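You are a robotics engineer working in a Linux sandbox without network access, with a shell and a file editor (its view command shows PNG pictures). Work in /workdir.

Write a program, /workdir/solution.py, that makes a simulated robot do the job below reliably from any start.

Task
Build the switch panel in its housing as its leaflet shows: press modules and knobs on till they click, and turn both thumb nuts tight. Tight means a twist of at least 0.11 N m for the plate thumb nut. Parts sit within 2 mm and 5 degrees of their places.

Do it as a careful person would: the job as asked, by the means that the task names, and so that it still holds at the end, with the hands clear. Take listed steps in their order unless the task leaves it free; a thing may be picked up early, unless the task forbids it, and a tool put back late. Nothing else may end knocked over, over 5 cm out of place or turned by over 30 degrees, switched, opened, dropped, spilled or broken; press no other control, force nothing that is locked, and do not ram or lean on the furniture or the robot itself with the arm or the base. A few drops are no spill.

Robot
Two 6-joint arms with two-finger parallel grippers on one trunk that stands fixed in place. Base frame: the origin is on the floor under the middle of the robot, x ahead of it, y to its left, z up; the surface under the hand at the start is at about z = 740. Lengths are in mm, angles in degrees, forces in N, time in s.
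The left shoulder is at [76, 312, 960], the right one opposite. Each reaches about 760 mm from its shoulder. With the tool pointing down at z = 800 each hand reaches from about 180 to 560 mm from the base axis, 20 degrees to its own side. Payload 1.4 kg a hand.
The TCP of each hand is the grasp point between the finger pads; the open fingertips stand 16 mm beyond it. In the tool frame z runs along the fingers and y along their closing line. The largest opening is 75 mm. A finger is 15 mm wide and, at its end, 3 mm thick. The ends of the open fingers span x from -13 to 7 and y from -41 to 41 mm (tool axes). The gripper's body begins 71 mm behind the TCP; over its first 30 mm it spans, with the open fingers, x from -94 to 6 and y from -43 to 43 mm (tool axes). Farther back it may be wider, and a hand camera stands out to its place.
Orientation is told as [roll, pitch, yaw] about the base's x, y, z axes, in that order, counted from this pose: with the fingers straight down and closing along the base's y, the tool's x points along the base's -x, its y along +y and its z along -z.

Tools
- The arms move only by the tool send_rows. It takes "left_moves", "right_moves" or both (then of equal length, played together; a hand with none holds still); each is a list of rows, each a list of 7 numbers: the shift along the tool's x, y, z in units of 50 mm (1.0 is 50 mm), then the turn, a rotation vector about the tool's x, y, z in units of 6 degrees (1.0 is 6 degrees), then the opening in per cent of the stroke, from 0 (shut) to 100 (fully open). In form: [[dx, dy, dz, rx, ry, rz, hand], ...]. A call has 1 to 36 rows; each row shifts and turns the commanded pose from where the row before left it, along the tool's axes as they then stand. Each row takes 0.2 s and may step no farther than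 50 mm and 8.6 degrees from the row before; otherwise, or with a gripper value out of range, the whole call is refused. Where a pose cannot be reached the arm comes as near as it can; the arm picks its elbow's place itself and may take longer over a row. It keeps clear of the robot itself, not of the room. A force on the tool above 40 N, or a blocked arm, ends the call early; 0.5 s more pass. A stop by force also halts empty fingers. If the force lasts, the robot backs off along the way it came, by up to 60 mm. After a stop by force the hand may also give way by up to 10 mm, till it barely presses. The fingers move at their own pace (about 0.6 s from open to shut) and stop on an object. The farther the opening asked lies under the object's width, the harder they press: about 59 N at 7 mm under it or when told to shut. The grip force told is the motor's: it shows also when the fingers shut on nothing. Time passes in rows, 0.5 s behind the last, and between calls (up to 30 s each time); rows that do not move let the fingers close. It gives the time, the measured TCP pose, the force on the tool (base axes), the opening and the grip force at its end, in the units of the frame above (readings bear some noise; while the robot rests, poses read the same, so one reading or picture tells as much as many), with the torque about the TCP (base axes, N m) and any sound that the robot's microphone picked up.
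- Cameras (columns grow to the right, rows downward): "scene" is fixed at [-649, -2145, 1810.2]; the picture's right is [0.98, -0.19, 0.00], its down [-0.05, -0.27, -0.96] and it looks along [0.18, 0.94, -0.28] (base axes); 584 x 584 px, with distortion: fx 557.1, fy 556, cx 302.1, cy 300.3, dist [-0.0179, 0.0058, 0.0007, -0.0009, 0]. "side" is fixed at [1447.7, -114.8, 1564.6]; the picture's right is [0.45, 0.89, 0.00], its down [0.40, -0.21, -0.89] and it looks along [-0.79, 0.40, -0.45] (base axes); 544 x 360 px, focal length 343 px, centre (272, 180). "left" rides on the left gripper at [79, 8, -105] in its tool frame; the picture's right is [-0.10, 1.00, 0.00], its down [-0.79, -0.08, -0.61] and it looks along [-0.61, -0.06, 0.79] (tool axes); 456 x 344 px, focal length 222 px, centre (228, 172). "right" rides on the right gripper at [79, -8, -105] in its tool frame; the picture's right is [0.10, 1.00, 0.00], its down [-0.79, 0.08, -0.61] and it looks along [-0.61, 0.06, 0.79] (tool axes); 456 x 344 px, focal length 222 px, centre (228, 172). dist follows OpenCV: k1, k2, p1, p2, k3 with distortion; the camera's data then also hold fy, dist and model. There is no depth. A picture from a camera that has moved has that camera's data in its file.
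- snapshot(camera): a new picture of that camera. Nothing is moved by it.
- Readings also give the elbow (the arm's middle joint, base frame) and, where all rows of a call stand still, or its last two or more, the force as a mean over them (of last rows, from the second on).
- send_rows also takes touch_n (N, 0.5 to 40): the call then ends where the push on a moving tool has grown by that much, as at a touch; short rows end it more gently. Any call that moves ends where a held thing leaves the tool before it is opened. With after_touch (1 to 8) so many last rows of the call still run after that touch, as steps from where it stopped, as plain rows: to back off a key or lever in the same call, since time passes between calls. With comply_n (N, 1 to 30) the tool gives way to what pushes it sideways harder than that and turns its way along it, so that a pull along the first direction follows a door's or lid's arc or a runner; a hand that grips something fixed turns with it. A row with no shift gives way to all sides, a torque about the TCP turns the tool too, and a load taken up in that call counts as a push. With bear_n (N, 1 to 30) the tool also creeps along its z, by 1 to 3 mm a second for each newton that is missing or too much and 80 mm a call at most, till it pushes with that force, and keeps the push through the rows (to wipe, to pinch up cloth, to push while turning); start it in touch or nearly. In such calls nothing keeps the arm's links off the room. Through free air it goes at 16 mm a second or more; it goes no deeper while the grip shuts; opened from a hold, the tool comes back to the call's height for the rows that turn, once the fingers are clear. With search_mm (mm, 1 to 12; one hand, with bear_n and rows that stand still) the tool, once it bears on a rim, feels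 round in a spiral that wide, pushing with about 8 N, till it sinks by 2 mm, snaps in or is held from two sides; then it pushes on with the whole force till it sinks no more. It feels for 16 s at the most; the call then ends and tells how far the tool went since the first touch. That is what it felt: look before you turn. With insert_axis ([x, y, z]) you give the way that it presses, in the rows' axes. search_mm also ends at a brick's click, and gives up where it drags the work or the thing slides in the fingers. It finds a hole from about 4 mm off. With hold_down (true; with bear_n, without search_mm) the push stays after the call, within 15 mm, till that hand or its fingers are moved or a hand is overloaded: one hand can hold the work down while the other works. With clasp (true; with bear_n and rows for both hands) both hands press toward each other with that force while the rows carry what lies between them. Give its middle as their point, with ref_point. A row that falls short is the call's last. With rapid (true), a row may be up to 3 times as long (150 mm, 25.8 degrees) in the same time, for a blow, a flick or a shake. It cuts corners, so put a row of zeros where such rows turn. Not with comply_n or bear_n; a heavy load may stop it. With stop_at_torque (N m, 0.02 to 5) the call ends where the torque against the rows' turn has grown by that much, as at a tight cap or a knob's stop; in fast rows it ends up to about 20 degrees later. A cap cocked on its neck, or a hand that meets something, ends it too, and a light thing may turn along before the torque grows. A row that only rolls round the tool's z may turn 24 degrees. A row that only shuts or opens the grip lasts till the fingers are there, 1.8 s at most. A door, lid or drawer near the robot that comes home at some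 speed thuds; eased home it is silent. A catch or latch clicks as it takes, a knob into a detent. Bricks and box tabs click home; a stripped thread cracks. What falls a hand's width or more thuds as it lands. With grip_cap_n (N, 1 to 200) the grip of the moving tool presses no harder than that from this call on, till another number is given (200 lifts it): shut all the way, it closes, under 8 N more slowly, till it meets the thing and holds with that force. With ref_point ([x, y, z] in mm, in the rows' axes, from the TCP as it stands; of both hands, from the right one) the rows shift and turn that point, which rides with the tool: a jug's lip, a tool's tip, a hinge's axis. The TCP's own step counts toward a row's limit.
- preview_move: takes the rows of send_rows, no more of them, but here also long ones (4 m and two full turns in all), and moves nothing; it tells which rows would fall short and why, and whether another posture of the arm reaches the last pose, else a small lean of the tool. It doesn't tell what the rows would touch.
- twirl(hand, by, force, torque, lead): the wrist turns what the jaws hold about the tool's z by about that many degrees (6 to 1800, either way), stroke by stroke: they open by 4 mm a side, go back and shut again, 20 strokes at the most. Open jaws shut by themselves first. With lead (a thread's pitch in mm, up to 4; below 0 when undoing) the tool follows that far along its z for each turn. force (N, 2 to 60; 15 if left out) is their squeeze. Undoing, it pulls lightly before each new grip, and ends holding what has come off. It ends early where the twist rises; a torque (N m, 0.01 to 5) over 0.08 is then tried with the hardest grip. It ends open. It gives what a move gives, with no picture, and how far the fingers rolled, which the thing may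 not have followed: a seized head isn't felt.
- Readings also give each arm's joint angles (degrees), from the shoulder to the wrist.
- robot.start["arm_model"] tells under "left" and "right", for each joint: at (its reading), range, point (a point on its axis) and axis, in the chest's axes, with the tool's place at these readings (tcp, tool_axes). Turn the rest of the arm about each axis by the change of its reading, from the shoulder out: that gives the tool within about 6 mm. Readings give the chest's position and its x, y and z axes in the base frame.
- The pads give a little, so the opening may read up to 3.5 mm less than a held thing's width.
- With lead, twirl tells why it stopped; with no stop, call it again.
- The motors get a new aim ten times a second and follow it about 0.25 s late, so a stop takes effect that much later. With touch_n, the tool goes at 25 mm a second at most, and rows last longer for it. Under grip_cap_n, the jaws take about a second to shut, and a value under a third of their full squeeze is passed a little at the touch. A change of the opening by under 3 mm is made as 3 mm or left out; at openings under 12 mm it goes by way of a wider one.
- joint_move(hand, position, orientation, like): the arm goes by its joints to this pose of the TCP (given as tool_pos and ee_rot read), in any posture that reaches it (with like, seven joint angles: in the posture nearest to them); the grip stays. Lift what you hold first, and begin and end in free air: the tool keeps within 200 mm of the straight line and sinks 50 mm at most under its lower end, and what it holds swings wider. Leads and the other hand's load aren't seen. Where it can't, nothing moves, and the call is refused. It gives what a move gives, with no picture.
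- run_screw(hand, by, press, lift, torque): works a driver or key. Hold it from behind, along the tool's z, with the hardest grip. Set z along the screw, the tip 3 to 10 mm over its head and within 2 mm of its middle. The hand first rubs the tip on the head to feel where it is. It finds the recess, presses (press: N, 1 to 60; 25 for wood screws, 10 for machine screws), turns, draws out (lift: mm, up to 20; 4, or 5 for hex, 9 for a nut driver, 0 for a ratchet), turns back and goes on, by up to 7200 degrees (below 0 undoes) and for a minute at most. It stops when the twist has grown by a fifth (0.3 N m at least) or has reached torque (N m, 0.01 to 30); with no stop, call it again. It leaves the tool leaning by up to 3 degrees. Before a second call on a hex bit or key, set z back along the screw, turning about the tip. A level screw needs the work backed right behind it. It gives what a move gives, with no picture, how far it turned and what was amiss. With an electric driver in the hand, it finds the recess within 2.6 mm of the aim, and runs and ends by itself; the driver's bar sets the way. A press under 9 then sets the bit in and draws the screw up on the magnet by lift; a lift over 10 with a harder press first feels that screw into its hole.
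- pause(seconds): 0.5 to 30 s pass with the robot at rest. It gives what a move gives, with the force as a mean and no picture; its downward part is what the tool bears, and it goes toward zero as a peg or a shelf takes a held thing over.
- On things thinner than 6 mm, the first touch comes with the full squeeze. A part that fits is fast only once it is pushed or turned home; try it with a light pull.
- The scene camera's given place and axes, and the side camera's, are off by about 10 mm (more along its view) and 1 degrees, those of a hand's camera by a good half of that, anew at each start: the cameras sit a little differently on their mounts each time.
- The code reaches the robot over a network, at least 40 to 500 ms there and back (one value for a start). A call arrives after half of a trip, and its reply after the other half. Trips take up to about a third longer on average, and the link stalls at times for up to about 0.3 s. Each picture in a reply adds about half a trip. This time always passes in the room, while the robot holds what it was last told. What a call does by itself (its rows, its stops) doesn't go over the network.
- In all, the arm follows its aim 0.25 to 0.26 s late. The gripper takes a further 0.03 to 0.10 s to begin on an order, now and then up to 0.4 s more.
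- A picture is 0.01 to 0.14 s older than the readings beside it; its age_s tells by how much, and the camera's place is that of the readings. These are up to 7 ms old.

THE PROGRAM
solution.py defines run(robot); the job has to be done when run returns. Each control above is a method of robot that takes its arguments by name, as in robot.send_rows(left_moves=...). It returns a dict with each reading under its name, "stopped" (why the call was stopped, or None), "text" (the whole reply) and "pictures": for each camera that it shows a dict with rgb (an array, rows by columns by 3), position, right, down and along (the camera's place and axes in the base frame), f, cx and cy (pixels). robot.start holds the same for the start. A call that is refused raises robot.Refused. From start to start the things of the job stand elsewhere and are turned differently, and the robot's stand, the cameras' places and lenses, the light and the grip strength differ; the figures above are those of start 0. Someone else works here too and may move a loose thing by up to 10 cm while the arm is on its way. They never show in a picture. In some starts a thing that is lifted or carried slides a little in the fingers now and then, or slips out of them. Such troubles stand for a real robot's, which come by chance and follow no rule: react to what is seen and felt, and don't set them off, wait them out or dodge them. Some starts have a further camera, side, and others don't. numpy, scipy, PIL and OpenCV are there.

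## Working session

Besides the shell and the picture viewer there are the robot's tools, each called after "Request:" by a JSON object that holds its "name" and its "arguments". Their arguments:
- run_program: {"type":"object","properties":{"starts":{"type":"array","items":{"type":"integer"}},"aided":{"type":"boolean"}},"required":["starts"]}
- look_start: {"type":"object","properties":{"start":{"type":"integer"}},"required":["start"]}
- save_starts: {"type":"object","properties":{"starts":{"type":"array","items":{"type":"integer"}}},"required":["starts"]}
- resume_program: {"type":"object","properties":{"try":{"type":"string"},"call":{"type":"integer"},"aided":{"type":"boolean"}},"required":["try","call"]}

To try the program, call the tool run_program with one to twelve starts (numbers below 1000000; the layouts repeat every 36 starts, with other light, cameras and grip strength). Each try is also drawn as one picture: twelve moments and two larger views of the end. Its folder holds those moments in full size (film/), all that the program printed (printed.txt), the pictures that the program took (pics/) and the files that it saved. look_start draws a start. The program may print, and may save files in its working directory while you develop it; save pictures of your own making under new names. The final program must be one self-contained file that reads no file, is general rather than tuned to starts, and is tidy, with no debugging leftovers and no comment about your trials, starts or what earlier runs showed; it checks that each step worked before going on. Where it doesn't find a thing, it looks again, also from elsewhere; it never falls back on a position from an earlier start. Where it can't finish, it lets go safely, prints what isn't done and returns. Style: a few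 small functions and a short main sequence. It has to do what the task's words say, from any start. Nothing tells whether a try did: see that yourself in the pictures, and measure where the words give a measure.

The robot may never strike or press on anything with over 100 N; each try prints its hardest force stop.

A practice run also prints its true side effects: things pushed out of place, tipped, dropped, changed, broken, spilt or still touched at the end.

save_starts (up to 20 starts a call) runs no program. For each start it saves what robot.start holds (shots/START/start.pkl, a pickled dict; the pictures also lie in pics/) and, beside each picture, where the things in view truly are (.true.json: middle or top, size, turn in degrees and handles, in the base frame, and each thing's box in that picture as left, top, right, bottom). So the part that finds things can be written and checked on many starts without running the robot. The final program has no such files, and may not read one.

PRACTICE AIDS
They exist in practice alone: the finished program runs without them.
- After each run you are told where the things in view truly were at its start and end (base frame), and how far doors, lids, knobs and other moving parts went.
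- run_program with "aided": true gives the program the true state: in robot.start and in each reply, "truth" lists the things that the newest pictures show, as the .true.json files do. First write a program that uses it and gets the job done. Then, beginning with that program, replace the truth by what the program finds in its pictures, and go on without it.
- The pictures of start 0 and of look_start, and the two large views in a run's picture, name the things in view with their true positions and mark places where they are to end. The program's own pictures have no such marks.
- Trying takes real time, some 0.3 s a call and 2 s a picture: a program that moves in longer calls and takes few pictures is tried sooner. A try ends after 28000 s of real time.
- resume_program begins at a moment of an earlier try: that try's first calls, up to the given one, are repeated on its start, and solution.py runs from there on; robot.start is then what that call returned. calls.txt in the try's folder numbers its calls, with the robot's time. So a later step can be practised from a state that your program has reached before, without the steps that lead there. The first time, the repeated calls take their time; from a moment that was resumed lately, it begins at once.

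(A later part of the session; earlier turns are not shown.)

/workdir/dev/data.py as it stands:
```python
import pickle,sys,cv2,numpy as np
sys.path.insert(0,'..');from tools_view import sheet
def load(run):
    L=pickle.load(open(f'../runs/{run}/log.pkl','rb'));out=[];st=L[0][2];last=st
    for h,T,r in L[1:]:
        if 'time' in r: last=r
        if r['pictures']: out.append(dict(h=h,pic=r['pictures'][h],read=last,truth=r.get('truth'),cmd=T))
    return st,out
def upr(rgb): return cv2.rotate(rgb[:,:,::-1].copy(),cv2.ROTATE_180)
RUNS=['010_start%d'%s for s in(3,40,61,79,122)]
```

View /workdir/v/a.png

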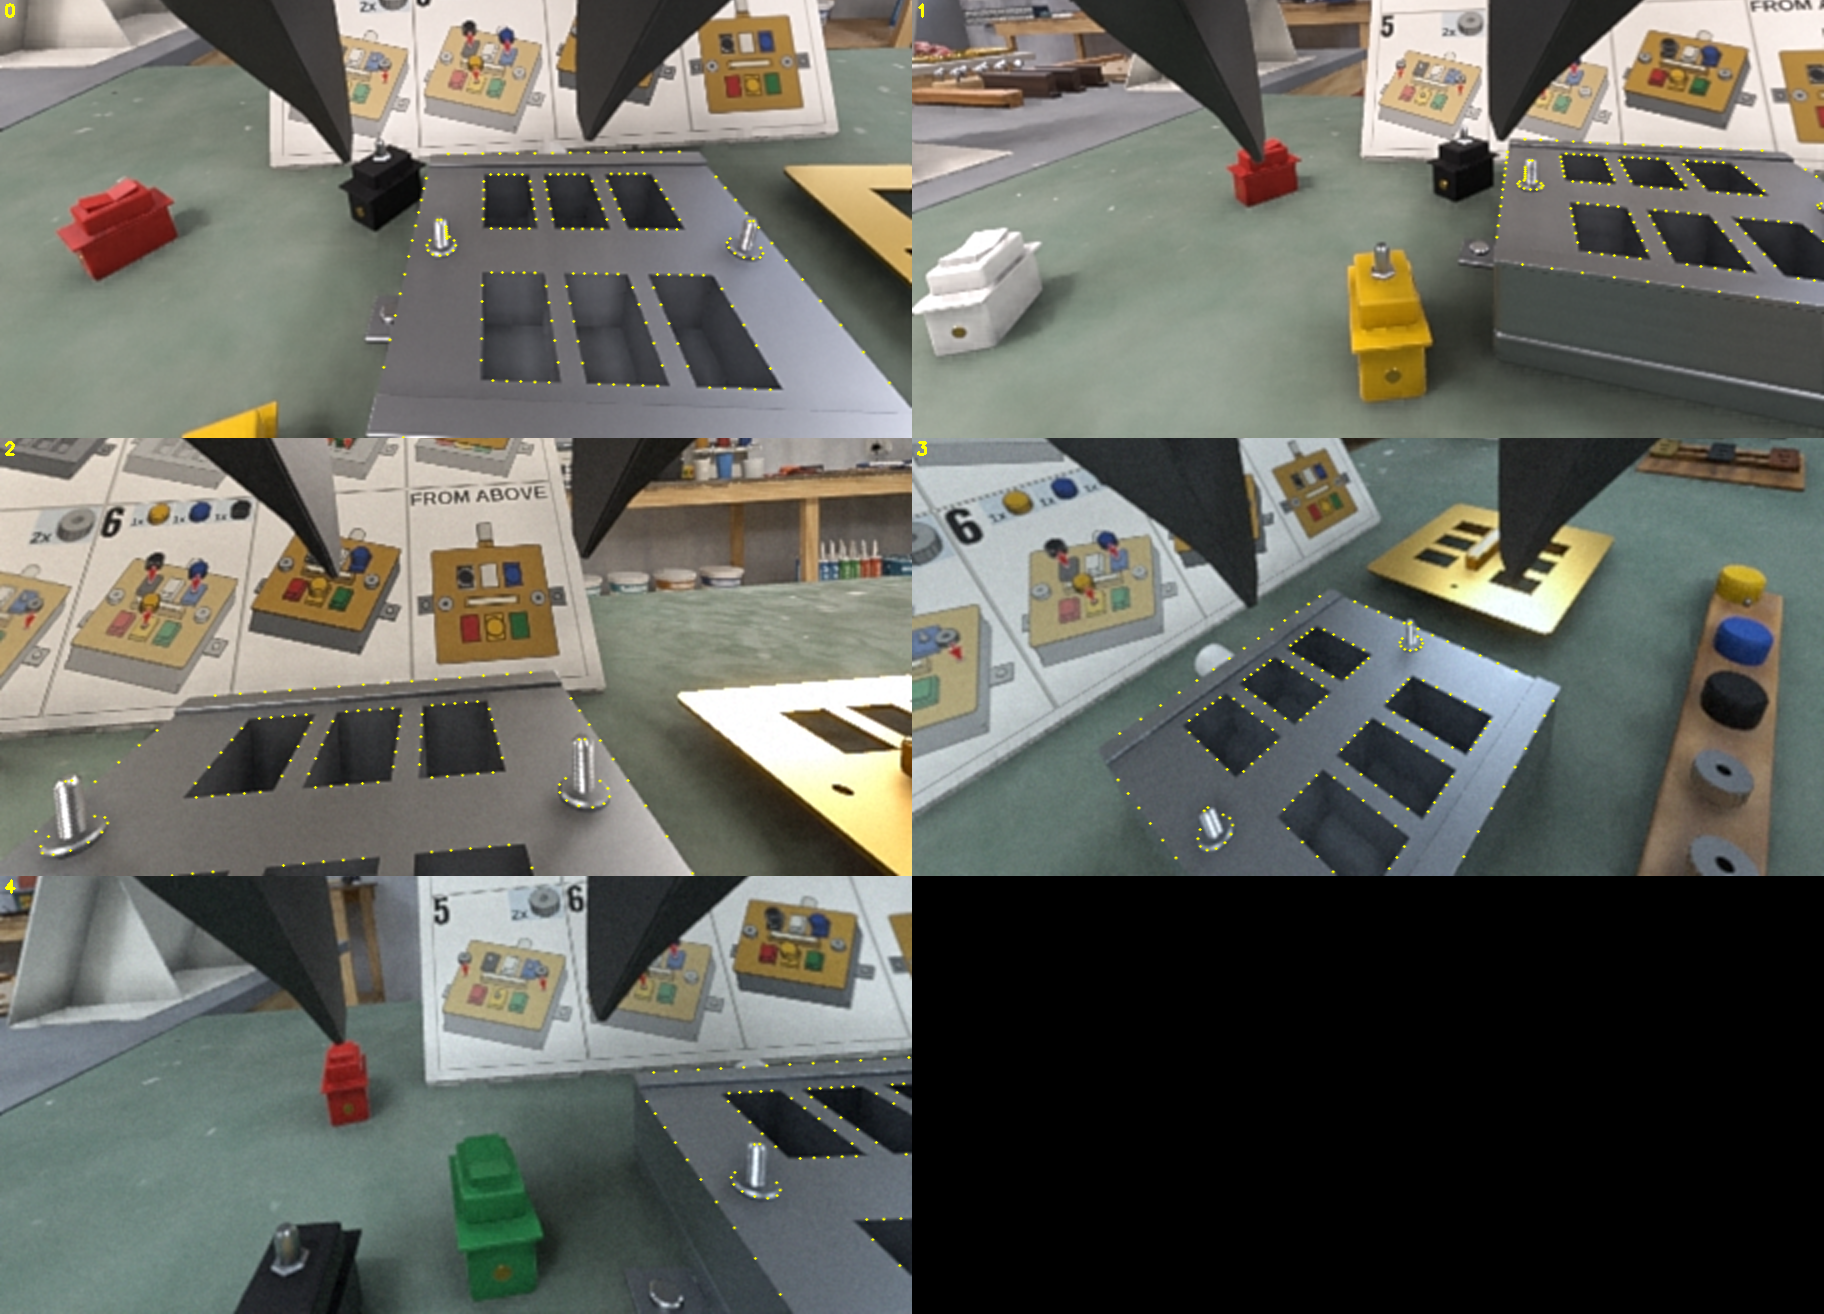

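```bash
cd /workdir && ls . src dev runs && cat src/a_geom.py src/b_edges.py src/c_view.py
```

```text
.:
dev
pics
runs
shots
solution.py
src
start0
tools_view.py
v

dev:
an1.py
an10.py
an11.py
an12.py
an13.py
an14.py
an2.py
an3.py
an4.py
an5.py
an6.py
an7.py
an8.py
an9.py
base0.py
build.sh
cal.pkl
cal.py
data.py
e1.py
e10.py
e2.py
e3.py
e4.py
e5.py
e6.py
e7.py
e8.py
e9.py
f.pkl
fitdev.py
h7.pkl
hooks.py
kin.py
lib.py
m7.pkl
p7.pkl
t.py
vv.py

runs:
003_start9
004_start0
005_start0
006_start0
007_start0
008_start0
008_start41
009_start0
010_start122
010_start3
010_start40
010_start61
010_start79
011_start0
011_start40
012_start0
013_start0
014_start0

src:
a_geom.py
b_edges.py
c_view.py
d_arm.py
e_parts.py
f_setup.py
"""Builds the switch panel: modules, cover plate, thumb nuts and knobs.

Lengths are in mm, angles in degrees, poses are 4 x 4 matrices in the base frame.
"""
import cv2
import numpy as np
from numpy.linalg import inv, norm
from scipy.optimize import least_squares
from scipy.spatial.transform import Rotation

BENCH = 740.0
DOWN = np.diag([-1.0, 1.0, -1.0])


class Failed(Exception):
    """A step that could not be finished."""


# ---------------------------------------------------------------- geometry

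def rot(vector):
    return Rotation.from_rotvec(np.radians(vector)).as_matrix()


def rotvec(R):
    return np.degrees(Rotation.from_matrix(R).as_rotvec())


def pose(p=(0, 0, 0), R=np.eye(3)):
    T = np.eye(4)
    T[:3, :3], T[:3, 3] = R, p
    return T


def upright(p, yaw=0.0):
    return pose(p, rot([0, 0, yaw]))


def hand_at(p, yaw=0.0, lean=0.0):
    """Tool pose whose fingers point down and forward by lean, closing level."""
    return pose(p, rot([0, 0, yaw]) @ rot([0, -lean, 0]) @ DOWN)


def moved(T, shift=(0, 0, 0), turn=(0, 0, 0)):
    """T shifted and turned on the spot, along and about the base axes."""
    return pose(T[:3, 3] + shift, rot(turn) @ T[:3, :3])


def gap(A, B):
    """The shift and turn that take B to A."""
    return np.r_[A[:3, 3] - B[:3, 3], rotvec(A[:3, :3] @ B[:3, :3].T)]


def apply(T, X):
    return np.asarray(X) @ T[:3, :3].T + T[:3, 3]


def yaw_of(T):
    return np.degrees(np.arctan2(-T[0, 1], T[1, 1]))


def tilt_of(T):
    return np.degrees(np.arccos(np.clip(T[2, 2], -1, 1)))


def grid(*axes):
    return np.stack(np.meshgrid(*axes, indexing="ij"), -1).reshape(-1, len(axes))


def span(reach, step):
    return np.arange(-(reach // step), reach // step + 1) * step


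# ---------------------------------------------------------------- edge models
# An edge model has one row a sample: point, tangent, and which side is brighter (0: either).

def line(a, b, side=0, n=5, margin=0.15):
    a, b = np.array(a, float), np.array(b, float)
    t = np.linspace(margin, 1 - margin, n)[:, None]
    return np.c_[a + (b - a) * t, np.tile((b - a) / norm(b - a), (n, 1)), np.full(n, side)]


def rectangle(x, y, length, width, z, side=0, n=5):
    c = [(x + i * length / 2, y + j * width / 2, z) for i, j in ((1, 1), (-1, 1), (-1, -1), (1, -1))]
    return np.vstack([line(c[i - 1], c[i], side, n) for i in range(4)])


def circle(x, y, radius, z, side=0, n=16):
    a = np.arange(n) * 2 * np.pi / n
    return np.c_[x + radius * np.cos(a), y + radius * np.sin(a), np.full(n, z),
                 -np.sin(a), np.cos(a), 0 * a, np.full(n, side)]


def in_sight(eye, X, boxes):
    """Which points no box (x, y, length, width, bottom, top) hides from the eye."""
    seen, ray = np.ones(len(X), bool), eye - X + 1e-9
    for x, y, length, width, z0, z1 in boxes:
        a = (np.array([x - length / 2, y - width / 2, z0]) + 0.05 - X) / ray
        b = (np.array([x + length / 2, y + width / 2, z1]) - 0.05 - X) / ray
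        seen &= np.maximum(np.minimum(a, b).max(1), 0) >= np.maximum(a, b).min(1)
    return seen


def box_edges(box):
    x, y, length, width, z0, z1 = box
    posts = [line((x + i * length / 2, y + j * width / 2, z0), (x + i * length / 2, y + j * width / 2, z1), 0, 4, 0.25)
             for i in (-1, 1) for j in (-1, 1)]
    return np.vstack([rectangle(x, y, length, width, z, 0, 6) for z in (z0, z1)] + posts)


def cylinder_edges(eye, x, y, r0, r1, z0, z1, n=24):
    """Top rim, near half of the foot and the two flanks of an upright cylinder or cone."""
    toward = np.array([eye[0] - x, eye[1] - y])
    distance = norm(toward)
    toward = toward / distance
    foot = circle(x, y, r0, z0, 0, n)
    out = [circle(x, y, r1, z1, 0, n), foot[(foot[:, :2] - [x, y]) @ toward > 0.25 * r0]]
    c = np.clip((r0 - (r0 - r1) * (eye[2] - z0) / (z1 - z0)) / distance, -0.99, 0.99)
    for s in (-1, 1):
        d = c * toward + s * np.sqrt(1 - c * c) * np.array([-toward[1], toward[0]])
        out.append(line(np.r_[[x, y] + r0 * d, z0], np.r_[[x, y] + r1 * d, z1], 0, 6, 0.2))
    return np.vstack(out)


FINGER = np.array([(5.42, 2.62, 15.39), (5.33, 7.53, -11.91), (5.44, 23.76, -51.05), (4.76, -0.04, 15.12),
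                   (-5.68, -0.05, 15.02), (-18.71, 0.05, 1.11), (-47.85, 2.05, -31.16)])


def finger_corners(width, side):
    return (FINGER + [0, width / 2, 0]) * [1, side, 1]


def finger_edges(width):
    out = []
    for s in (1, -1):
        c = finger_corners(width, s)
        out += [line(c[i], c[j], -s, n) for i, j, n in ((0, 1, 6), (1, 2, 10), (4, 3, 4), (5, 4, 6), (6, 5, 6))]
        out.append(line(c[3], c[0], -s, 3, 0.4))
    return np.vstack(out)


# ---------------------------------------------------------------- pictures

class View:
    """One picture of a hand camera, with the true pose of that camera."""

    def __init__(self, picture, cam, mount=None, width=None):
        self.rgb = np.float32(picture["rgb"])
        self.f, self.centre = picture["f"], np.array([picture["cx"], picture["cy"]])
        self.size = np.array(self.rgb.shape[1::-1])
        self.cam = cam
        self.hidden = np.zeros(self.rgb.shape[:2], np.uint8)
        if mount is not None:
            self.hide_gripper(cam @ inv(mount), width)
        self.log, self.light = np.log(self.rgb + 25) * 60, (self.rgb / 255) ** 2.2

    def hide(self, corners, margin=2):
        hull = cv2.convexHull(np.int32(np.clip(self.project(corners), -3000, 3000) + 0.5))
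        cv2.fillConvexPoly(self.hidden, hull, 1)
        cv2.polylines(self.hidden, [hull], True, 1, 2 * margin)

    def hide_gripper(self, tool, width):
        for s in (1, -1):
            c = finger_corners(width, s)
            self.hide(apply(tool, c[[0, 1, 3, 4, 5]]))
            self.hide(apply(tool, np.vstack([c[[1, 2, 5, 6]], c[[2, 2, 6]] + [(0, 9 * s, -18), (-40, 9 * s, -18), (-20, 0, -30)]])))
        self.hide(apply(tool, grid([5, -95], [-46, 46], [-62, -90])))

    def project(self, X):
        Y = (X - self.cam[:3, 3]) @ self.cam[:3, :3]
        return Y[..., :2] / np.maximum(Y[..., 2:], 1) * self.f + self.centre

    def on_level(self, uv, z):
        """Where the rays through these pixels meet the level z."""
        uv = np.asarray(uv, float)
        ray = np.concatenate([(uv - self.centre) / self.f, np.ones_like(uv[..., :1])], -1) @ self.cam[:3, :3].T
        return self.cam[:3, 3] + ray * (z - self.cam[2, 3]) / np.minimum(ray[..., 2:], -1e-3)

    def pixels(self, uv):
        i = np.int32(np.clip(uv + 0.5, 0, self.size - 1))
        return i[..., 1], i[..., 0]

    def shows(self, uv):
        return (uv > 2).all(-1) & (uv < self.size - 3).all(-1) & (self.hidden[self.pixels(uv)] == 0)

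    def outline(self, T, edges):
        """Pixels, tangents and normals of an edge model at the pose T."""
        uv = self.project(apply(T, edges[:, :3]))
        t = self.project(apply(T, edges[:, :3] + 0.1 * edges[:, 3:6])) - uv
        t /= norm(t, axis=1)[:, None] + 1e-12
        return uv, t, np.c_[-t[:, 1], t[:, 0]]

    def edges_of(self, T, model):
        return model(apply(inv(T), self.cam[:3, 3]))

    def sweep(self, T, model, shifts, yaws=(0,), blur=1.3, keep=1):
        """The shifts and yaws of T that lay the model on the strongest edges, best first."""
        smooth = cv2.GaussianBlur(self.log, (0, 0), blur)
        gx, gy = (cv2.Sobel(smooth, cv2.CV_32F, *d, scale=blur / 8) for d in ((1, 0), (0, 1)))
        found = []
        for yaw in yaws:
            A = moved(T, turn=(0, 0, yaw))
            edges = self.edges_of(A, model)[::2]
            n = self.outline(A, edges)[2]
            scores = []
            for part in np.array_split(shifts, len(shifts) // 4000 + 1):
                uv = self.project(apply(A, edges[:, :3]) + part[:, None])
                i = self.pixels(uv)
                g = gx[i] * n[:, :1] + gy[i] * n[:, 1:]
                g = np.where(edges[:, 6], g.mean(-1) * edges[:, 6], norm(g, axis=-1) / 1.7)
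                scores.append((np.tanh(g / 7) * self.shows(uv)).mean(1))
            scores = np.concatenate(scores)
            for _ in range(keep):
                k = scores.argmax()
                found.append((scores[k], moved(A, shifts[k])))
                scores[norm(shifts - shifts[k], axis=1) < 8] = -1
        return [A for _, A in sorted(found, key=lambda f: -f[0])[:keep]]

    def match(self, T, edges, reach):
        """For each sample, the picture's edge within reach across it, and whether there is one."""
        uv, t, n = self.outline(T, edges)
        s = span(reach + 1, 0.5)
        profile = 0
        for along in (-1, 0, 1):
            at = np.float32((uv + along * t)[:, None] + s[:, None] * n[:, None])
            profile = profile + cv2.remap(self.light, at, None, cv2.INTER_CUBIC, borderMode=cv2.BORDER_REPLICATE) / 3
        g, s = (profile[:, 2:] - profile[:, :-2]) / (profile.mean(1, keepdims=True) + 0.02), s[1:-1]
        g = np.where(edges[:, 6:], g.mean(2) * edges[:, 6:], norm(g, axis=2) / 1.7)
        a, b, c = g[:, :-2], g[:, 1:-1], g[:, 2:]
        peak = (b >= a) & (b >= c) & (b > 0.05)
        k = np.arange(len(g)), np.argmax(peak * b * np.exp(-0.5 * (s[1:-1] / reach) ** 2), 1)
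        offset = s[1:-1][k[1]] + 0.25 * (a[k] - c[k]) / np.minimum(a[k] - 2 * b[k] + c[k], -1e-6)
        shown = self.shows(uv)
        return n, np.where(peak[k] & shown, offset, np.nan), shown

    def fit(self, T, model, spread, reaches=(4, 3, 2, 2, 1.5), prior=None):
        """Refines T on the picture's edges, held to the prior by spread (mm, degrees).

        Returns the pose, the share of shown samples that lie on an edge, and their number.
        """
        prior, weight = T if prior is None else prior, 1 / np.square(spread)
        for reach in reaches:
            edges = self.edges_of(T, model)
            n, offset, shown = self.match(T, edges, reach)
            ok = ~np.isnan(offset)
            X, offset = edges[ok, :3], offset[ok]
            uv = self.project(apply(T, X))
            J = np.array([((self.project(apply(moved(T, d[:3], d[3:]), X)) - uv) * n[ok]).sum(1)
                          for d in np.eye(6) * 0.01]).T / 0.01
            step = np.zeros(6)
            for _ in range(8):
                w = 1 / (1 + ((offset - J @ step) / (reach / 4)) ** 2) / 0.6 ** 2
                step = np.linalg.solve(J.T @ (J * w[:, None]) + np.diag(weight),
                                       J.T @ (w * offset) + weight * gap(prior, T))
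            T = moved(T, step[:3], step[3:])
        hits = int((np.abs(offset - J @ step) < 0.7).sum())
        return T, hits / max(shown.sum(), 1), hits
```

```bash
cd /workdir && cat src/d_arm.py src/e_parts.py src/f_setup.py
```

```text
# ---------------------------------------------------------------- arms

class Arm:
    """One arm, steered in joint space so that friction and softness can be allowed for."""

    JOINTS = [0, 1, 3, 4, 5, 6]
    STIFFNESS = np.array([80, 80, 80, 10, 10, 10]) * 1000 * np.pi / 180    # N mm a degree
    PLAY = np.array([0.17, 0, 0, 0, 0.1, 0.08])
    SCATTER = np.array([0.12, 0.2, 0.45, 0.22, 0.14, 0.08])

    def __init__(self, robot, side):
        start = robot.start
        model, chest = start["arm_model"][side], pose(start["chest position"], np.transpose(start["chest axes"]))
        self.robot, self.side = robot, side
        self.zero, self.limits = np.array(model["at"])[self.JOINTS], np.array(model["range"])[self.JOINTS]
        self.points = apply(chest, model["point"])[self.JOINTS]
        self.axes = (model["axis"] @ chest[:3, :3].T)[self.JOINTS]
        self.axes /= norm(self.axes, axis=1)[:, None]
        self.home = chest @ pose(model["tcp"], Rotation.from_matrix(np.transpose(model["tool_axes"])).as_matrix())
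        self.offset, self.link = np.zeros(6), self.zero.copy()
        self.band, self.centre = np.array([0.33, 1.3, 0.6, 0.7, 0.65, 0.6]), np.zeros(6)
        self.heading, self.grip = np.zeros(6), 100.0
        self.read(start)
        self.aim, self.command = self.q.copy(), self.read_pose
        self.told_mount = self.mount = inv(self.read_pose) @ self.camera_pose(start["pictures"][side])

    @staticmethod
    def camera_pose(picture):
        return pose(picture["position"], np.transpose([picture["right"], picture["down"], picture["along"]]))

    def chain(self, q, at=(0, 0, 0)):
        """Tool pose at the joint angles q, and the Jacobian of its point `at` (per degree)."""
        M, axes, points = np.eye(4), [], []
        for axis, point, R in zip(self.axes, self.points, rot(self.axes * (q - self.zero)[:, None])):
            axes.append(M[:3, :3] @ axis)
            points.append(apply(M, point))
            M = M @ pose(point - R @ point, R)
        T = M @ self.home
        return T, np.vstack([np.radians(np.cross(axes, apply(T, at) - points)).T, np.transpose(axes)])

    def solve(self, T, q):
        """Joint angles near q for the tool pose T, and how far they fall short of it."""
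        weight = np.array([1, 1, 1, 3, 3, 3])
        for _ in range(40):
            F, J = self.chain(q)
            e, J = gap(T, F) * weight, J * weight[:, None]
            if norm(e) < 0.02:
                break
            step = np.linalg.solve(J.T @ J + 0.01 * np.eye(6), J.T @ e)
            q = np.clip(q + step * min(1, 15 / np.abs(step).max()), *self.limits.T)
        return q, norm(e)

    def reaches(self, T, elbow=28):
        q, short = self.solve(T, self.zero)
        q = q - self.offset
        return short < 0.1 and q[2] > elbow and (np.abs(q[:, None] - self.limits) > 5).all()

    def read(self, reply):
        def get(name):
            return np.array(reply[f"{self.side}_{name}"], float)
        R = Rotation.from_euler("xyz", get("ee_rot"), degrees=True).as_matrix() @ DOWN
        self.read_pose = pose(get("tool_pos"), R)
        self.width, self.force, self.moment = float(get("grip_width")), get("wrist_force"), get("moment")
        self.reply = reply
        self.place(self.read_pose, get("joint angles")[self.JOINTS])

    def place(self, read_pose, near):
        self.q = self.solve(read_pose, near)[0]
        self.link = np.clip(self.link, self.q - self.PLAY, self.q + self.PLAY)

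    @property
    def angles(self):
        return self.link + self.offset

    @property
    def pose(self):
        return self.chain(self.angles)[0]

    def look(self):
        picture = self.robot.snapshot(camera=self.side)["pictures"][self.side]
        self.place(self.camera_pose(picture) @ inv(self.told_mount), self.q)
        return View(picture, self.pose @ self.mount, self.mount, self.width)

    def send(self, aims, rest=2, **options):
        """Plays a list of joint aims as rows."""
        rows = []
        for aim in aims:
            jump = gap(self.chain(aim)[0], self.command)
            n = int(max(norm(jump[:3]) / 46, norm(jump[3:]) / 8)) + 1
            for k in range(1, n + 1):
                T = self.chain(self.aim + (aim - self.aim) * k / n)[0]
                D = inv(self.command) @ T
                rows.append([*map(float, np.r_[D[:3, 3] / 50, rotvec(D[:3, :3]) / 6]), self.grip])
                self.command = T
            self.aim = aim
        rows += [[0.0] * 6 + [self.grip]] * rest
        for k in range(0, len(rows), 36):
            self.read(self.robot.send_rows(**{f"{self.side}_moves": rows[k:k + 36]}, **options))
            if self.reply["stopped"]:
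                self.aim, self.command = self.q.copy(), self.read_pose
                return False
        return True

    def aim_for(self, angles, heading):
        """The aim that brings the joints to these true angles when they come this way."""
        return angles - self.offset + self.centre + heading * (self.band + self.PLAY)

    def learn(self, heading):
        """Updates the friction band of the joints that were just driven."""
        miss = (self.aim - self.q - self.centre - heading * self.band) * (np.abs(heading) > 0.9)
        miss = np.clip(miss, -0.8, 0.8)
        self.centre += 0.22 * miss
        self.band = np.clip(self.band + 0.18 * miss * heading, 0.1, 2.5)

    def move(self, *goals, step=35, turn=6, rest=2, free=True):
        """Moves the tool along straight lines through the goals."""
        aims, A, q = [], self.pose, self.angles
        for B in goals:
            d = gap(B, A)
            n = int(max(norm(d[:3]) / step, norm(d[3:]) / turn)) + 1
            for k in range(1, n + 1):
                new = self.solve(moved(A, d[:3] * k / n, d[3:] * k / n), q)[0]
                new[2] = max(new[2], 12 + self.offset[2])
                self.heading = np.clip(self.heading + (new - q) / 0.15, -1, 1)
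                aims.append(self.aim_for(new, self.heading))
                q = new
            A = B
        done = self.send(aims, rest)
        if done and free and rest > 1:
            self.learn(self.heading)
        return done

    def jaws(self, width, **options):
        """Sets the opening (mm) and waits for the fingers."""
        self.grip = float(np.clip(width / 0.75, 0, 100))
        self.send([], 5, **options)

    def load(self, angles, force, at=(0, 0, 0), torque=(0, 0, 0)):
        """How far the aims must lie beyond the joints to exert this force (N) and torque (N mm)."""
        J = self.chain(angles, at)[1]
        return (np.degrees(J[:3]).T @ force + J[3:].T @ torque) / self.STIFFNESS

    def nudge(self, goal, tolerance, at=(0, 0, 0)):
        """One correction toward the goal, by the few joints that promise the least error."""
        T, J = self.chain(self.angles, at)
        e, J = gap(goal @ pose(at), T @ pose(at)) / tolerance, J / np.c_[tolerance]
        options = []
        for used in grid(*[(False, True)] * 6)[1:]:
            step = np.zeros(6)
            step[used] = np.linalg.lstsq(J[:, used], e, rcond=None)[0]
            left = e - J @ step
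            cost = left @ left + 0.4 * np.sum((J * self.SCATTER * used) ** 2)
            options.append((cost + 100 * (np.abs(left).max() > 0.85), step))
        step = min(options, key=lambda o: o[0])[1]
        self.heading = np.where(step != 0, np.sign(step), 0.5 * np.sign(self.heading))
        self.send([self.aim_for(self.angles + step, self.heading)], 3)
        self.learn(self.heading)

    def settle(self, goal, tolerance=(1, 1, 2, 1.5, 2, 1.5), at=(0, 0, 0), tries=12):
        """Corrects until the tool's point `at` is at the goal within the tolerance."""
        tolerance = np.array(tolerance, float)
        for n in range(tries + 1):
            if (np.abs(gap(goal @ pose(at), self.pose @ pose(at))) < tolerance).all():
                return n
            if n < tries:
                self.nudge(goal, tolerance, at)
        return 99


# ---------------------------------------------------------------- the parts
# The housing's origin is the middle of its top face; each part's is the middle of its underside.

HOUSING_TOP = BENCH + 43
SEATS = {"blue": (34, -31), "white": (34, 0), "black": (34, 31),
         "green": (-34, -31), "yellow": (-34, 0), "red": (-34, 31)}
DIMMERS = ("yellow", "blue", "black")
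STUDS = ((0, 60), (0, -60))
MODULE = [(0, 0, 41.8, 22.8, 0, 24.8), (0, 0, 48, 27, 24.8, 26.2), (0, 0, 31.5, 20.6, 26.2, 36.5)]


def slots_model(colours=tuple(SEATS)):
    edges = np.vstack([rectangle(*SEATS[c], 42.6, 23.6, 0, 1) for c in colours])
    return lambda eye: edges


def module_model(colour):
    top = (0, 0, 9, 9, 36.5, 49) if colour in DIMMERS else (0, 0, 24, 14, 36.5, 41)

    def model(eye):
        edges = np.vstack([box_edges(b) for b in MODULE])
        return edges[in_sight(eye, edges[:, :3], MODULE + [top])]
    return model


def colour_mask(view, colour):
    """Pixels of that colour, judged against the bench so that light and colour cast drop out."""
    rgb = cv2.GaussianBlur(view.rgb, (0, 0), 0.7) + 4
    r, g, b = np.moveaxis(rgb, 2, 0)
    plain = (view.hidden == 0) & (g > r) & (g > 0.93 * b) & (g < 1.4 * r) & (g > 45)
    bench = np.median(rgb[plain], 0) if plain.sum() > 500 else np.array([100, 115, 105])
    r, g, b = np.moveaxis(rgb / bench * [0.88, 1, 0.91], 2, 0)
    top, low = np.maximum(np.maximum(r, g), b), np.minimum(np.minimum(r, g), b)
    mask = {"red": (r > 1.9 * g) & (r > 1.9 * b),
            "yellow": (g > 1.9 * b) & (r > g) & (r < 1.5 * g),
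            "green": (g > 1.5 * r) & (g > 1.25 * b),
            "blue": (b > 1.6 * r) & (b > 1.3 * g),
            "white": (low > 1.05) & (top < 1.2 * low) & (r > 0.95 * g),
            "black": (top < 0.45) & (top < 1.35 * low)}[colour]
    return mask & (view.hidden == 0)


def blobs(view, mask, z, smallest, largest):
    """Places on the level z of the patches of the mask whose size (mm2) is in the range."""
    mask = cv2.morphologyEx(np.uint8(mask), cv2.MORPH_OPEN, np.ones((3, 3)))
    _, _, stats, centres = cv2.connectedComponentsWithStats(mask)
    places = view.on_level(centres[1:], z)
    areas = stats[1:, 4] * ((places - view.cam[:3, 3]) @ view.cam[:3, 2] / view.f) ** 2
    return places[(areas > smallest) & (areas < largest) & (norm(places[:, :2], axis=1) < 950)]


def fill(view, mask, T, points):
    """Share of the shown points of a thing that lie in the mask."""
    uv = view.project(apply(T, points))
    shown = view.shows(uv)
    return mask[view.pixels(uv)][shown].mean() if shown.mean() > 0.3 else 0


def pin_down(view, guess, model, reach, yaws, spread, judge=lambda T: 1):
    """Searches round the guess, coarse then fine. Returns the best pose and its score (0 to 1)."""
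    pixel = norm(guess[:3, 3] - view.cam[:3, 3]) / view.f
    step, best = max(2 * pixel, 1.5), (0, guess)
    shifts = grid(*[span(r, step) for r in reach])
    for T in view.sweep(guess, model, shifts, yaws, 1.6, 4):
        T = view.sweep(T, model, grid(*[span(min(r, 1.5 * step), step / 2) for r in reach]), blur=1)[0]
        T, share, hits = view.fit(T, model, spread, (3, 2, 2, 1.5), pose(guess[:3, 3], T[:3, :3]))
        best = max(best, (share * judge(T) * (hits > 20), T), key=lambda b: b[0])
    return best


def spot_module(view, colour, near=None):
    """Score and pose of the upright module of that colour on the bench."""
    mask, best = colour_mask(view, colour), (0, None)
    core = grid(span(18, 6), span(9, 6), np.arange(4, 25, 5))
    for p in blobs(view, mask, BENCH + 20, 250, 4500):
        if near is None or norm(p[:2] - near[:2]) < 130:
            found = pin_down(view, pose([*p[:2], BENCH]), module_model(colour), (22, 14, 5), span(90, 10),
                             (30, 30, 3, 0.5, 0.5, 15), lambda T: fill(view, mask, T, core))
            best = max(best, found, key=lambda b: b[0])
    return best


# ---------------------------------------------------------------- calibration

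def find_mount(arm):
    """Where the camera really sits, from the open fingers in its picture."""
    view = View(arm.robot.snapshot(camera=arm.side)["pictures"][arm.side], np.eye(4))

    def model(eye):
        return finger_edges(arm.width)
    told = inv(arm.told_mount)
    T = view.sweep(told, model, grid(span(16, 1), span(16, 1), span(24, 1.5)), blur=2)[0]
    T, share, _ = view.fit(T, model, (10, 10, 10, 0.4, 0.4, 0.4), (3, 2, 2, 1.5), told)
    arm.mount = inv(T)
    return share > 0.7


def fit_offsets(arm, sightings, housing):
    """Joint offsets, and the housing's pose, that agree with all sightings of the housing."""
    def errors(x):
        H = upright([x[6], x[7], HOUSING_TOP], x[8])
        gaps = [gap(arm.chain(q + x[:6])[0] @ seen, H) * [1, 1, 1, 3, 3, 3] for q, seen in sightings]
        return np.r_[np.concatenate(gaps), x[:6] / [0.3, 1, 1, 3, 1, 3]]
    x = least_squares(errors, np.r_[arm.offset, housing[:2, 3], yaw_of(housing)], loss="soft_l1").x
    arm.offset = x[:6]
    return upright([x[6], x[7], HOUSING_TOP], x[8])


def calibrate(arm):
    """Finds the housing and, from several sides of it, how far the readings are off."""
    s, sightings, housing = (1 if arm.side == "left" else -1), [], None

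    def sight(guess, reach, yaws):
        view = arm.look()
        score, T = pin_down(view, guess, slots_model(), reach, yaws, (60, 60, 30, 6, 6, 6))
        if score > 0.8:
            sightings.append((arm.link.copy(), inv(arm.pose) @ T))
            return fit_offsets(arm, sightings, T)
        return housing

    for x, y, yaw in ((440, 110, -25), (400, 20, -10), (470, 200, -20), (460, 0, -40)):
        if housing is None:
            arm.move(hand_at((x, s * y, 920), s * yaw, 18), rest=4)
            housing = sight(pose(arm.pose[:3, 3] * [1, 1, 0] + [*rot([0, 0, s * yaw])[:2, 0] * 150, HOUSING_TOP]),
                            (110, 110, 15), span(8, 4))
    if housing is None:
        raise Failed("the housing was not found")
    for x, y, z, yaw, lean in ((-70, 50, 100, -55, 25), (-70, 10, 90, -15, 28), (-60, 40, 80, 5, 38), (-30, 20, 70, -20, 42)):
        goal = hand_at(apply(housing, (x, s * y, z)), s * yaw, lean)
        while not arm.reaches(goal):
            goal = moved(goal, (-10, s * 5, 0))
        arm.move(goal, rest=4)
        housing = sight(housing, (10, 10, 6), (0,))
    arm.housing = housing
```

```bash
cd /workdir && cat dev/build.sh dev/hooks.py dev/e10.py dev/lib.py dev/cal.py
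```

```text
#!/bin/sh
# usage: build.sh experiment.py
cat /workdir/src/[a-y]_*.py /workdir/dev/hooks.py "$1" > /workdir/solution.py
import pickle
np.set_printoptions(precision=2,suppress=True,linewidth=170)
LOG=[]
def dump(): pickle.dump(LOG,open('log.pkl','wb'))
def P(x,y,z,yaw=0,lean=0): return hand_at((x,y,z),yaw,lean)
_look=Arm.look
def look(self,tag=''):
    v=_look(self);LOG.append(dict(tag=tag,side=self.side,rgb=np.uint8(v.rgb),cam=v.cam,mount=self.mount,width=self.width,link=self.link.copy(),offset=self.offset.copy(),housing=getattr(self,'housing',None),held=getattr(self,'held',None),time=self.reply['time']));return v
Arm.look=look
def truth(robot,name):
    T=robot.snapshot(camera='side' if 'side' in robot.start['pictures'] else 'scene').get('truth',[])
    return [(t['centre'],t['yaw'],t['tilt'],t['foot_top_z']) for t in T if t['name'].startswith(name)]
def sound(arm): return [l for l in arm.reply['text'].split('\n') if not l.startswith(('left','right','time','chest'))]
def grasp_pose(M,lean):
    tip=15.2*np.cos(np.radians(lean))+5.4*np.sin(np.radians(lean))
    return M@hand_at((-6,0,27.4+tip),0,lean)
def run(robot):
    L=Arm(robot,'left');R=Arm(robot,'right')
    try:
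        R.move(P(300,-330,950))
        print(find_mount(L));calibrate(L);H=L.housing;print(L.offset,H[:3,3],yaw_of(H))
        col='blue';lean=40
        L.move(P(380,200,930,0,5),rest=4);s,M=spot_module(L.look(),col)
        for k in range(2):
            M=upright(M[:3,3],(yaw_of(M)+90)%180-90)
            L.move(moved(grasp_pose(M,lean),M[:3,0]*-30+[0,0,55]),rest=4);s,M=spot_module(L.look(),col,M[:3,3])
        M=upright(M[:3,3],(yaw_of(M)+90)%180-90);G=grasp_pose(M,lean)
        L.grip=60;L.move(moved(G,(0,0,25)),moved(G,(0,0,6)),step=10);L.settle(G)
        v=L.look('pre');s,M2=pin_down(v,M,module_model(col),(5,5,4),(0,),(10,10,3,.5,.5,5));print(s,gap(M2,M))
        G=grasp_pose(upright(M2[:3,3],yaw_of(M2)),lean);print(L.settle(G,(1,.7,1,1.5,2,1)))
        L.held=inv(L.pose)@M2
        L.jaws(0);print(L.width,L.reply['left_finger_force'],sound(L))
        def inhand(tag):
            v=L.look(tag);s,T=pin_down(v,L.pose@L.held,module_model(col),(3,3,3),(0,),(1,1,1,.3,.3,.3))
            print(tag,s,gap(T,L.pose@L.held));L.held=inv(L.pose)@T;return v
        inhand('shut')
        L.move(moved(L.pose,(0,0,90)));inhand('lifted')
        S=H@pose((*SEATS[col],0))
        L.move(moved(S,(0,0,50))@inv(L.held),moved(S,(0,0,14))@inv(L.held),step=20)
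        for z in (8,4):
            print(L.settle(moved(S,(0,0,z))@inv(L.held),(.7,.7,1.5,1,1.5,1),L.held[:3,3]))
            v=inhand('hover');v.hide(apply(L.pose@L.held,grid([-24,24],[-13.5,13.5],[0,40])))
            H2,sh,n=v.fit(H,slots_model(),(3,3,3,.5,.5,.5));print('H',sh,n,gap(H2,H));H=H2;S=H@pose((*SEATS[col],0))
        at=L.held[:3,3];tol=(.4,.4,1.5,1,1.5,.7)
        def goal(dx,dy,z): return moved(S,(dx,dy,z))@inv(L.held)
        Z=lambda:gap(L.pose@L.held,S)
        L.move(goal(0,6,5));L.settle(goal(0,6,2),np.array(tol)*2,at);q=L.solve(goal(0,6,0),L.angles)[0]
        for f in (0,5,10,15):
            L.send([L.aim_for(q,np.array([0,1,0,0,0,0]))+L.load(q,np.array([0,0,-f]),at)],4);print(f,Z(),L.force);L.look('load%d'%f)
        L.move(goal(0,0,6),rest=4);inhand('x')
        for f in (3,6):
          for dx,dy in [(2.5,0),(-2,0),(0,2),(0,-2),(2,2),(-2,-2)]:
            L.move(goal(dx,dy,5));n=L.settle(goal(dx,dy,1.5),np.array(tol)*1.5,at);g0=Z();out=[]
            q=L.solve(goal(dx,dy,0),L.angles)[0];hd=np.array([0,1,0,0,0,0]);k=0
            for turn in range(7):
                aims=[]
                for i in range(8):
                    k+=1;r=.8+k/8*.55;a=k*np.pi/4
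                    aims.append(L.aim_for(q,hd)+L.load(q,np.array([r*np.cos(a),r*np.sin(a),-f]),at))
                L.send(aims,0);out.append(Z()[:3])
                if Z()[2]<-4-f*.65: break
            print(f,dx,dy,g0[:3],len(out),*np.round(out[::2],1),np.round(out[-1],1))
          L.move(goal(0,0,6),rest=4);inhand('x')
        for dx,dy in [(2.5,0),(0,2),(-2,-2)]:
            L.move(goal(dx,dy,5));n=L.settle(goal(dx,dy,1.5),np.array(tol)*1.5,at)
            L.send([],2,bear_n=6,search_mm=8,insert_axis=[float(x) for x in -L.pose[2,:3]]);print(dx,dy,Z(),L.reply['stopped'],sound(L),L.reply['time'])
            L.aim,L.command=L.q.copy(),L.read_pose
            L.move(moved(L.pose,(0,0,40)),free=False)
            T=L.chain(L.q)[0];r=robot.joint_move(hand='left',position=[float(x) for x in T[:3,3]],orientation=[float(x) for x in Rotation.from_matrix(T[:3,:3]@DOWN).as_euler('xyz',degrees=True)])
            L.aim,L.command=L.q.copy(),T;L.read(r);print(L.aim-L.q)
    finally: dump()
import glob,pickle,sys,time
for f in sorted(glob.glob('/workdir/src/[a-y]_*.py')): exec(compile(open(f).read(),f,'exec'))
from data import *
np.set_printoptions(precision=2,suppress=True,linewidth=190)
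def drawm(view,T,model,s=2,col=(0,255,255),out=None,mask=False):
    if out is None:
        im=np.uint8(view.rgb[:,:,::-1]).copy()
        if mask: im[view.hidden>0]=im[view.hidden>0]//2+np.uint8([60,0,60])
        out=cv2.resize(im,None,fx=s,fy=s,interpolation=cv2.INTER_CUBIC)
    if T is not None:
      for p in view.project(apply(T,view.edges_of(T,model)[:,:3])):
        if np.abs(p).max()<2000: cv2.circle(out,tuple(np.int32(((p+0.5)*s-0.5)*16)),14,col,-1,16,4)
    return out
def flip(im): return cv2.rotate(im,cv2.ROTATE_180)
def crop(view,T,model,s=4,half=40,z=15,**k):
    im=cv2.copyMakeBorder(drawm(view,T,model,s,**k),half*s,half*s,half*s,half*s,0)
    c=np.int32(np.clip(view.project(apply(T,[0,0,z])),0,view.size-1)*s)
    return flip(im[c[1]:c[1]+2*half*s,c[0]:c[0]+2*half*s])
def logviews(run):
    out=[]
    for d in pickle.load(open(f'../runs/{run}/log.pkl','rb')):
        if isinstance(d,dict) and 'rgb' in d:
            v=View(dict(rgb=d['rgb'],f=222.4,cx=228,cy=172),d['cam'],d['mount'],d['width']);v.d=d;v.tool=d['cam']@inv(d['mount']);out.append(v)
    return out
def bundle(items,make,p0,psd,spread,its=5,reach=2):
    """items: [view,T,extra]; make(p,extra)->model(eye); returns p"""
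    p=np.array(p0,float);m=len(p);T0=[i[1] for i in items]
    for it in range(its):
        N=m+6*len(items);A=np.zeros((N,N));b=np.zeros(N);res=[]
        for i,(v,T,x) in enumerate(items):
            eye=apply(inv(T),v.cam[:3,3]);E,vis=make(p,x,eye);n,off,sh=v.match(T,E,reach);ok=~np.isnan(off)&vis;uv=v.project(apply(T,E[:,:3]))
            def f(z):
                E2=make(p+z[:m],x,eye)[0]
                return ((v.project(apply(moved(T,z[m:m+3],z[m+3:]),E2[:,:3]))-uv)*n).sum(1)[ok] if len(E2)==len(E) else np.zeros(ok.sum())
            J=np.array([f(e*1e-4)/1e-4 for e in np.eye(m+6)]).T;r=off[ok];w=1/(1+(r/.4)**2)/.4**2;k=np.r_[0:m,m+6*i:m+6+6*i]
            A[np.ix_(k,k)]+=J.T@(J*w[:,None]);b[k]+=J.T@(w*r);res.append(np.median(np.abs(r)))
            pw=1/np.array(spread)**2;A[k[m:],k[m:]]+=pw;g=gap(T0[i],T);b[k[m:]]+=pw*g
        pw=1/np.array(psd)**2;A[:m,:m]+=np.diag(pw);b[:m]+=pw*(p0-p)
        x=np.linalg.solve(A,b);p+=x[:m]
        for i,z in enumerate(items): z[1]=moved(z[1],x[m+6*i:m+3+6*i],x[m+3+6*i:m+6+6*i])
    print('res',np.median(res),np.max(res),'\np',p,'\nsd',np.sqrt(np.diag(inv(A))[:m]));return p
from an12 import *
class Fake: pass
def arms(run):
    st,D=load(run);OUT=pickle.load(open('cal.pkl','rb'));A={};r=Fake();r.start=st
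    for h in('left','right'):
        a=Arm(r,h);K,M,obs,c=OUT[run,h];a.mount=M
        def res(x):
            return np.r_[np.concatenate([gap(a.chain(q+x[:6])[0]@M@T,upright([*(c[:2]+x[6:8]),781],x[8]))*[1,1,1,3,3,3] for q,T,u,_ in obs]),x/[.3,1,1,3,1,3,30,30,1]]
        x=least_squares(res,np.zeros(9),loss='soft_l1').x;a.offset=x[:6];a.H=upright([*(c[:2]+x[6:8]),781],x[8]);A[h]=a
    V=[]
    for d in D:
        a=A[d['h']];a.robot.snapshot=lambda camera:dict(pictures={camera:d['pic']});a.read(d['read']);v=a.look();v.d=d;V.append(v)
    return st,A,V
def truth(v,name): 
    t=[t for t in v.d['truth'] if t['name'].startswith(name)];return t
```

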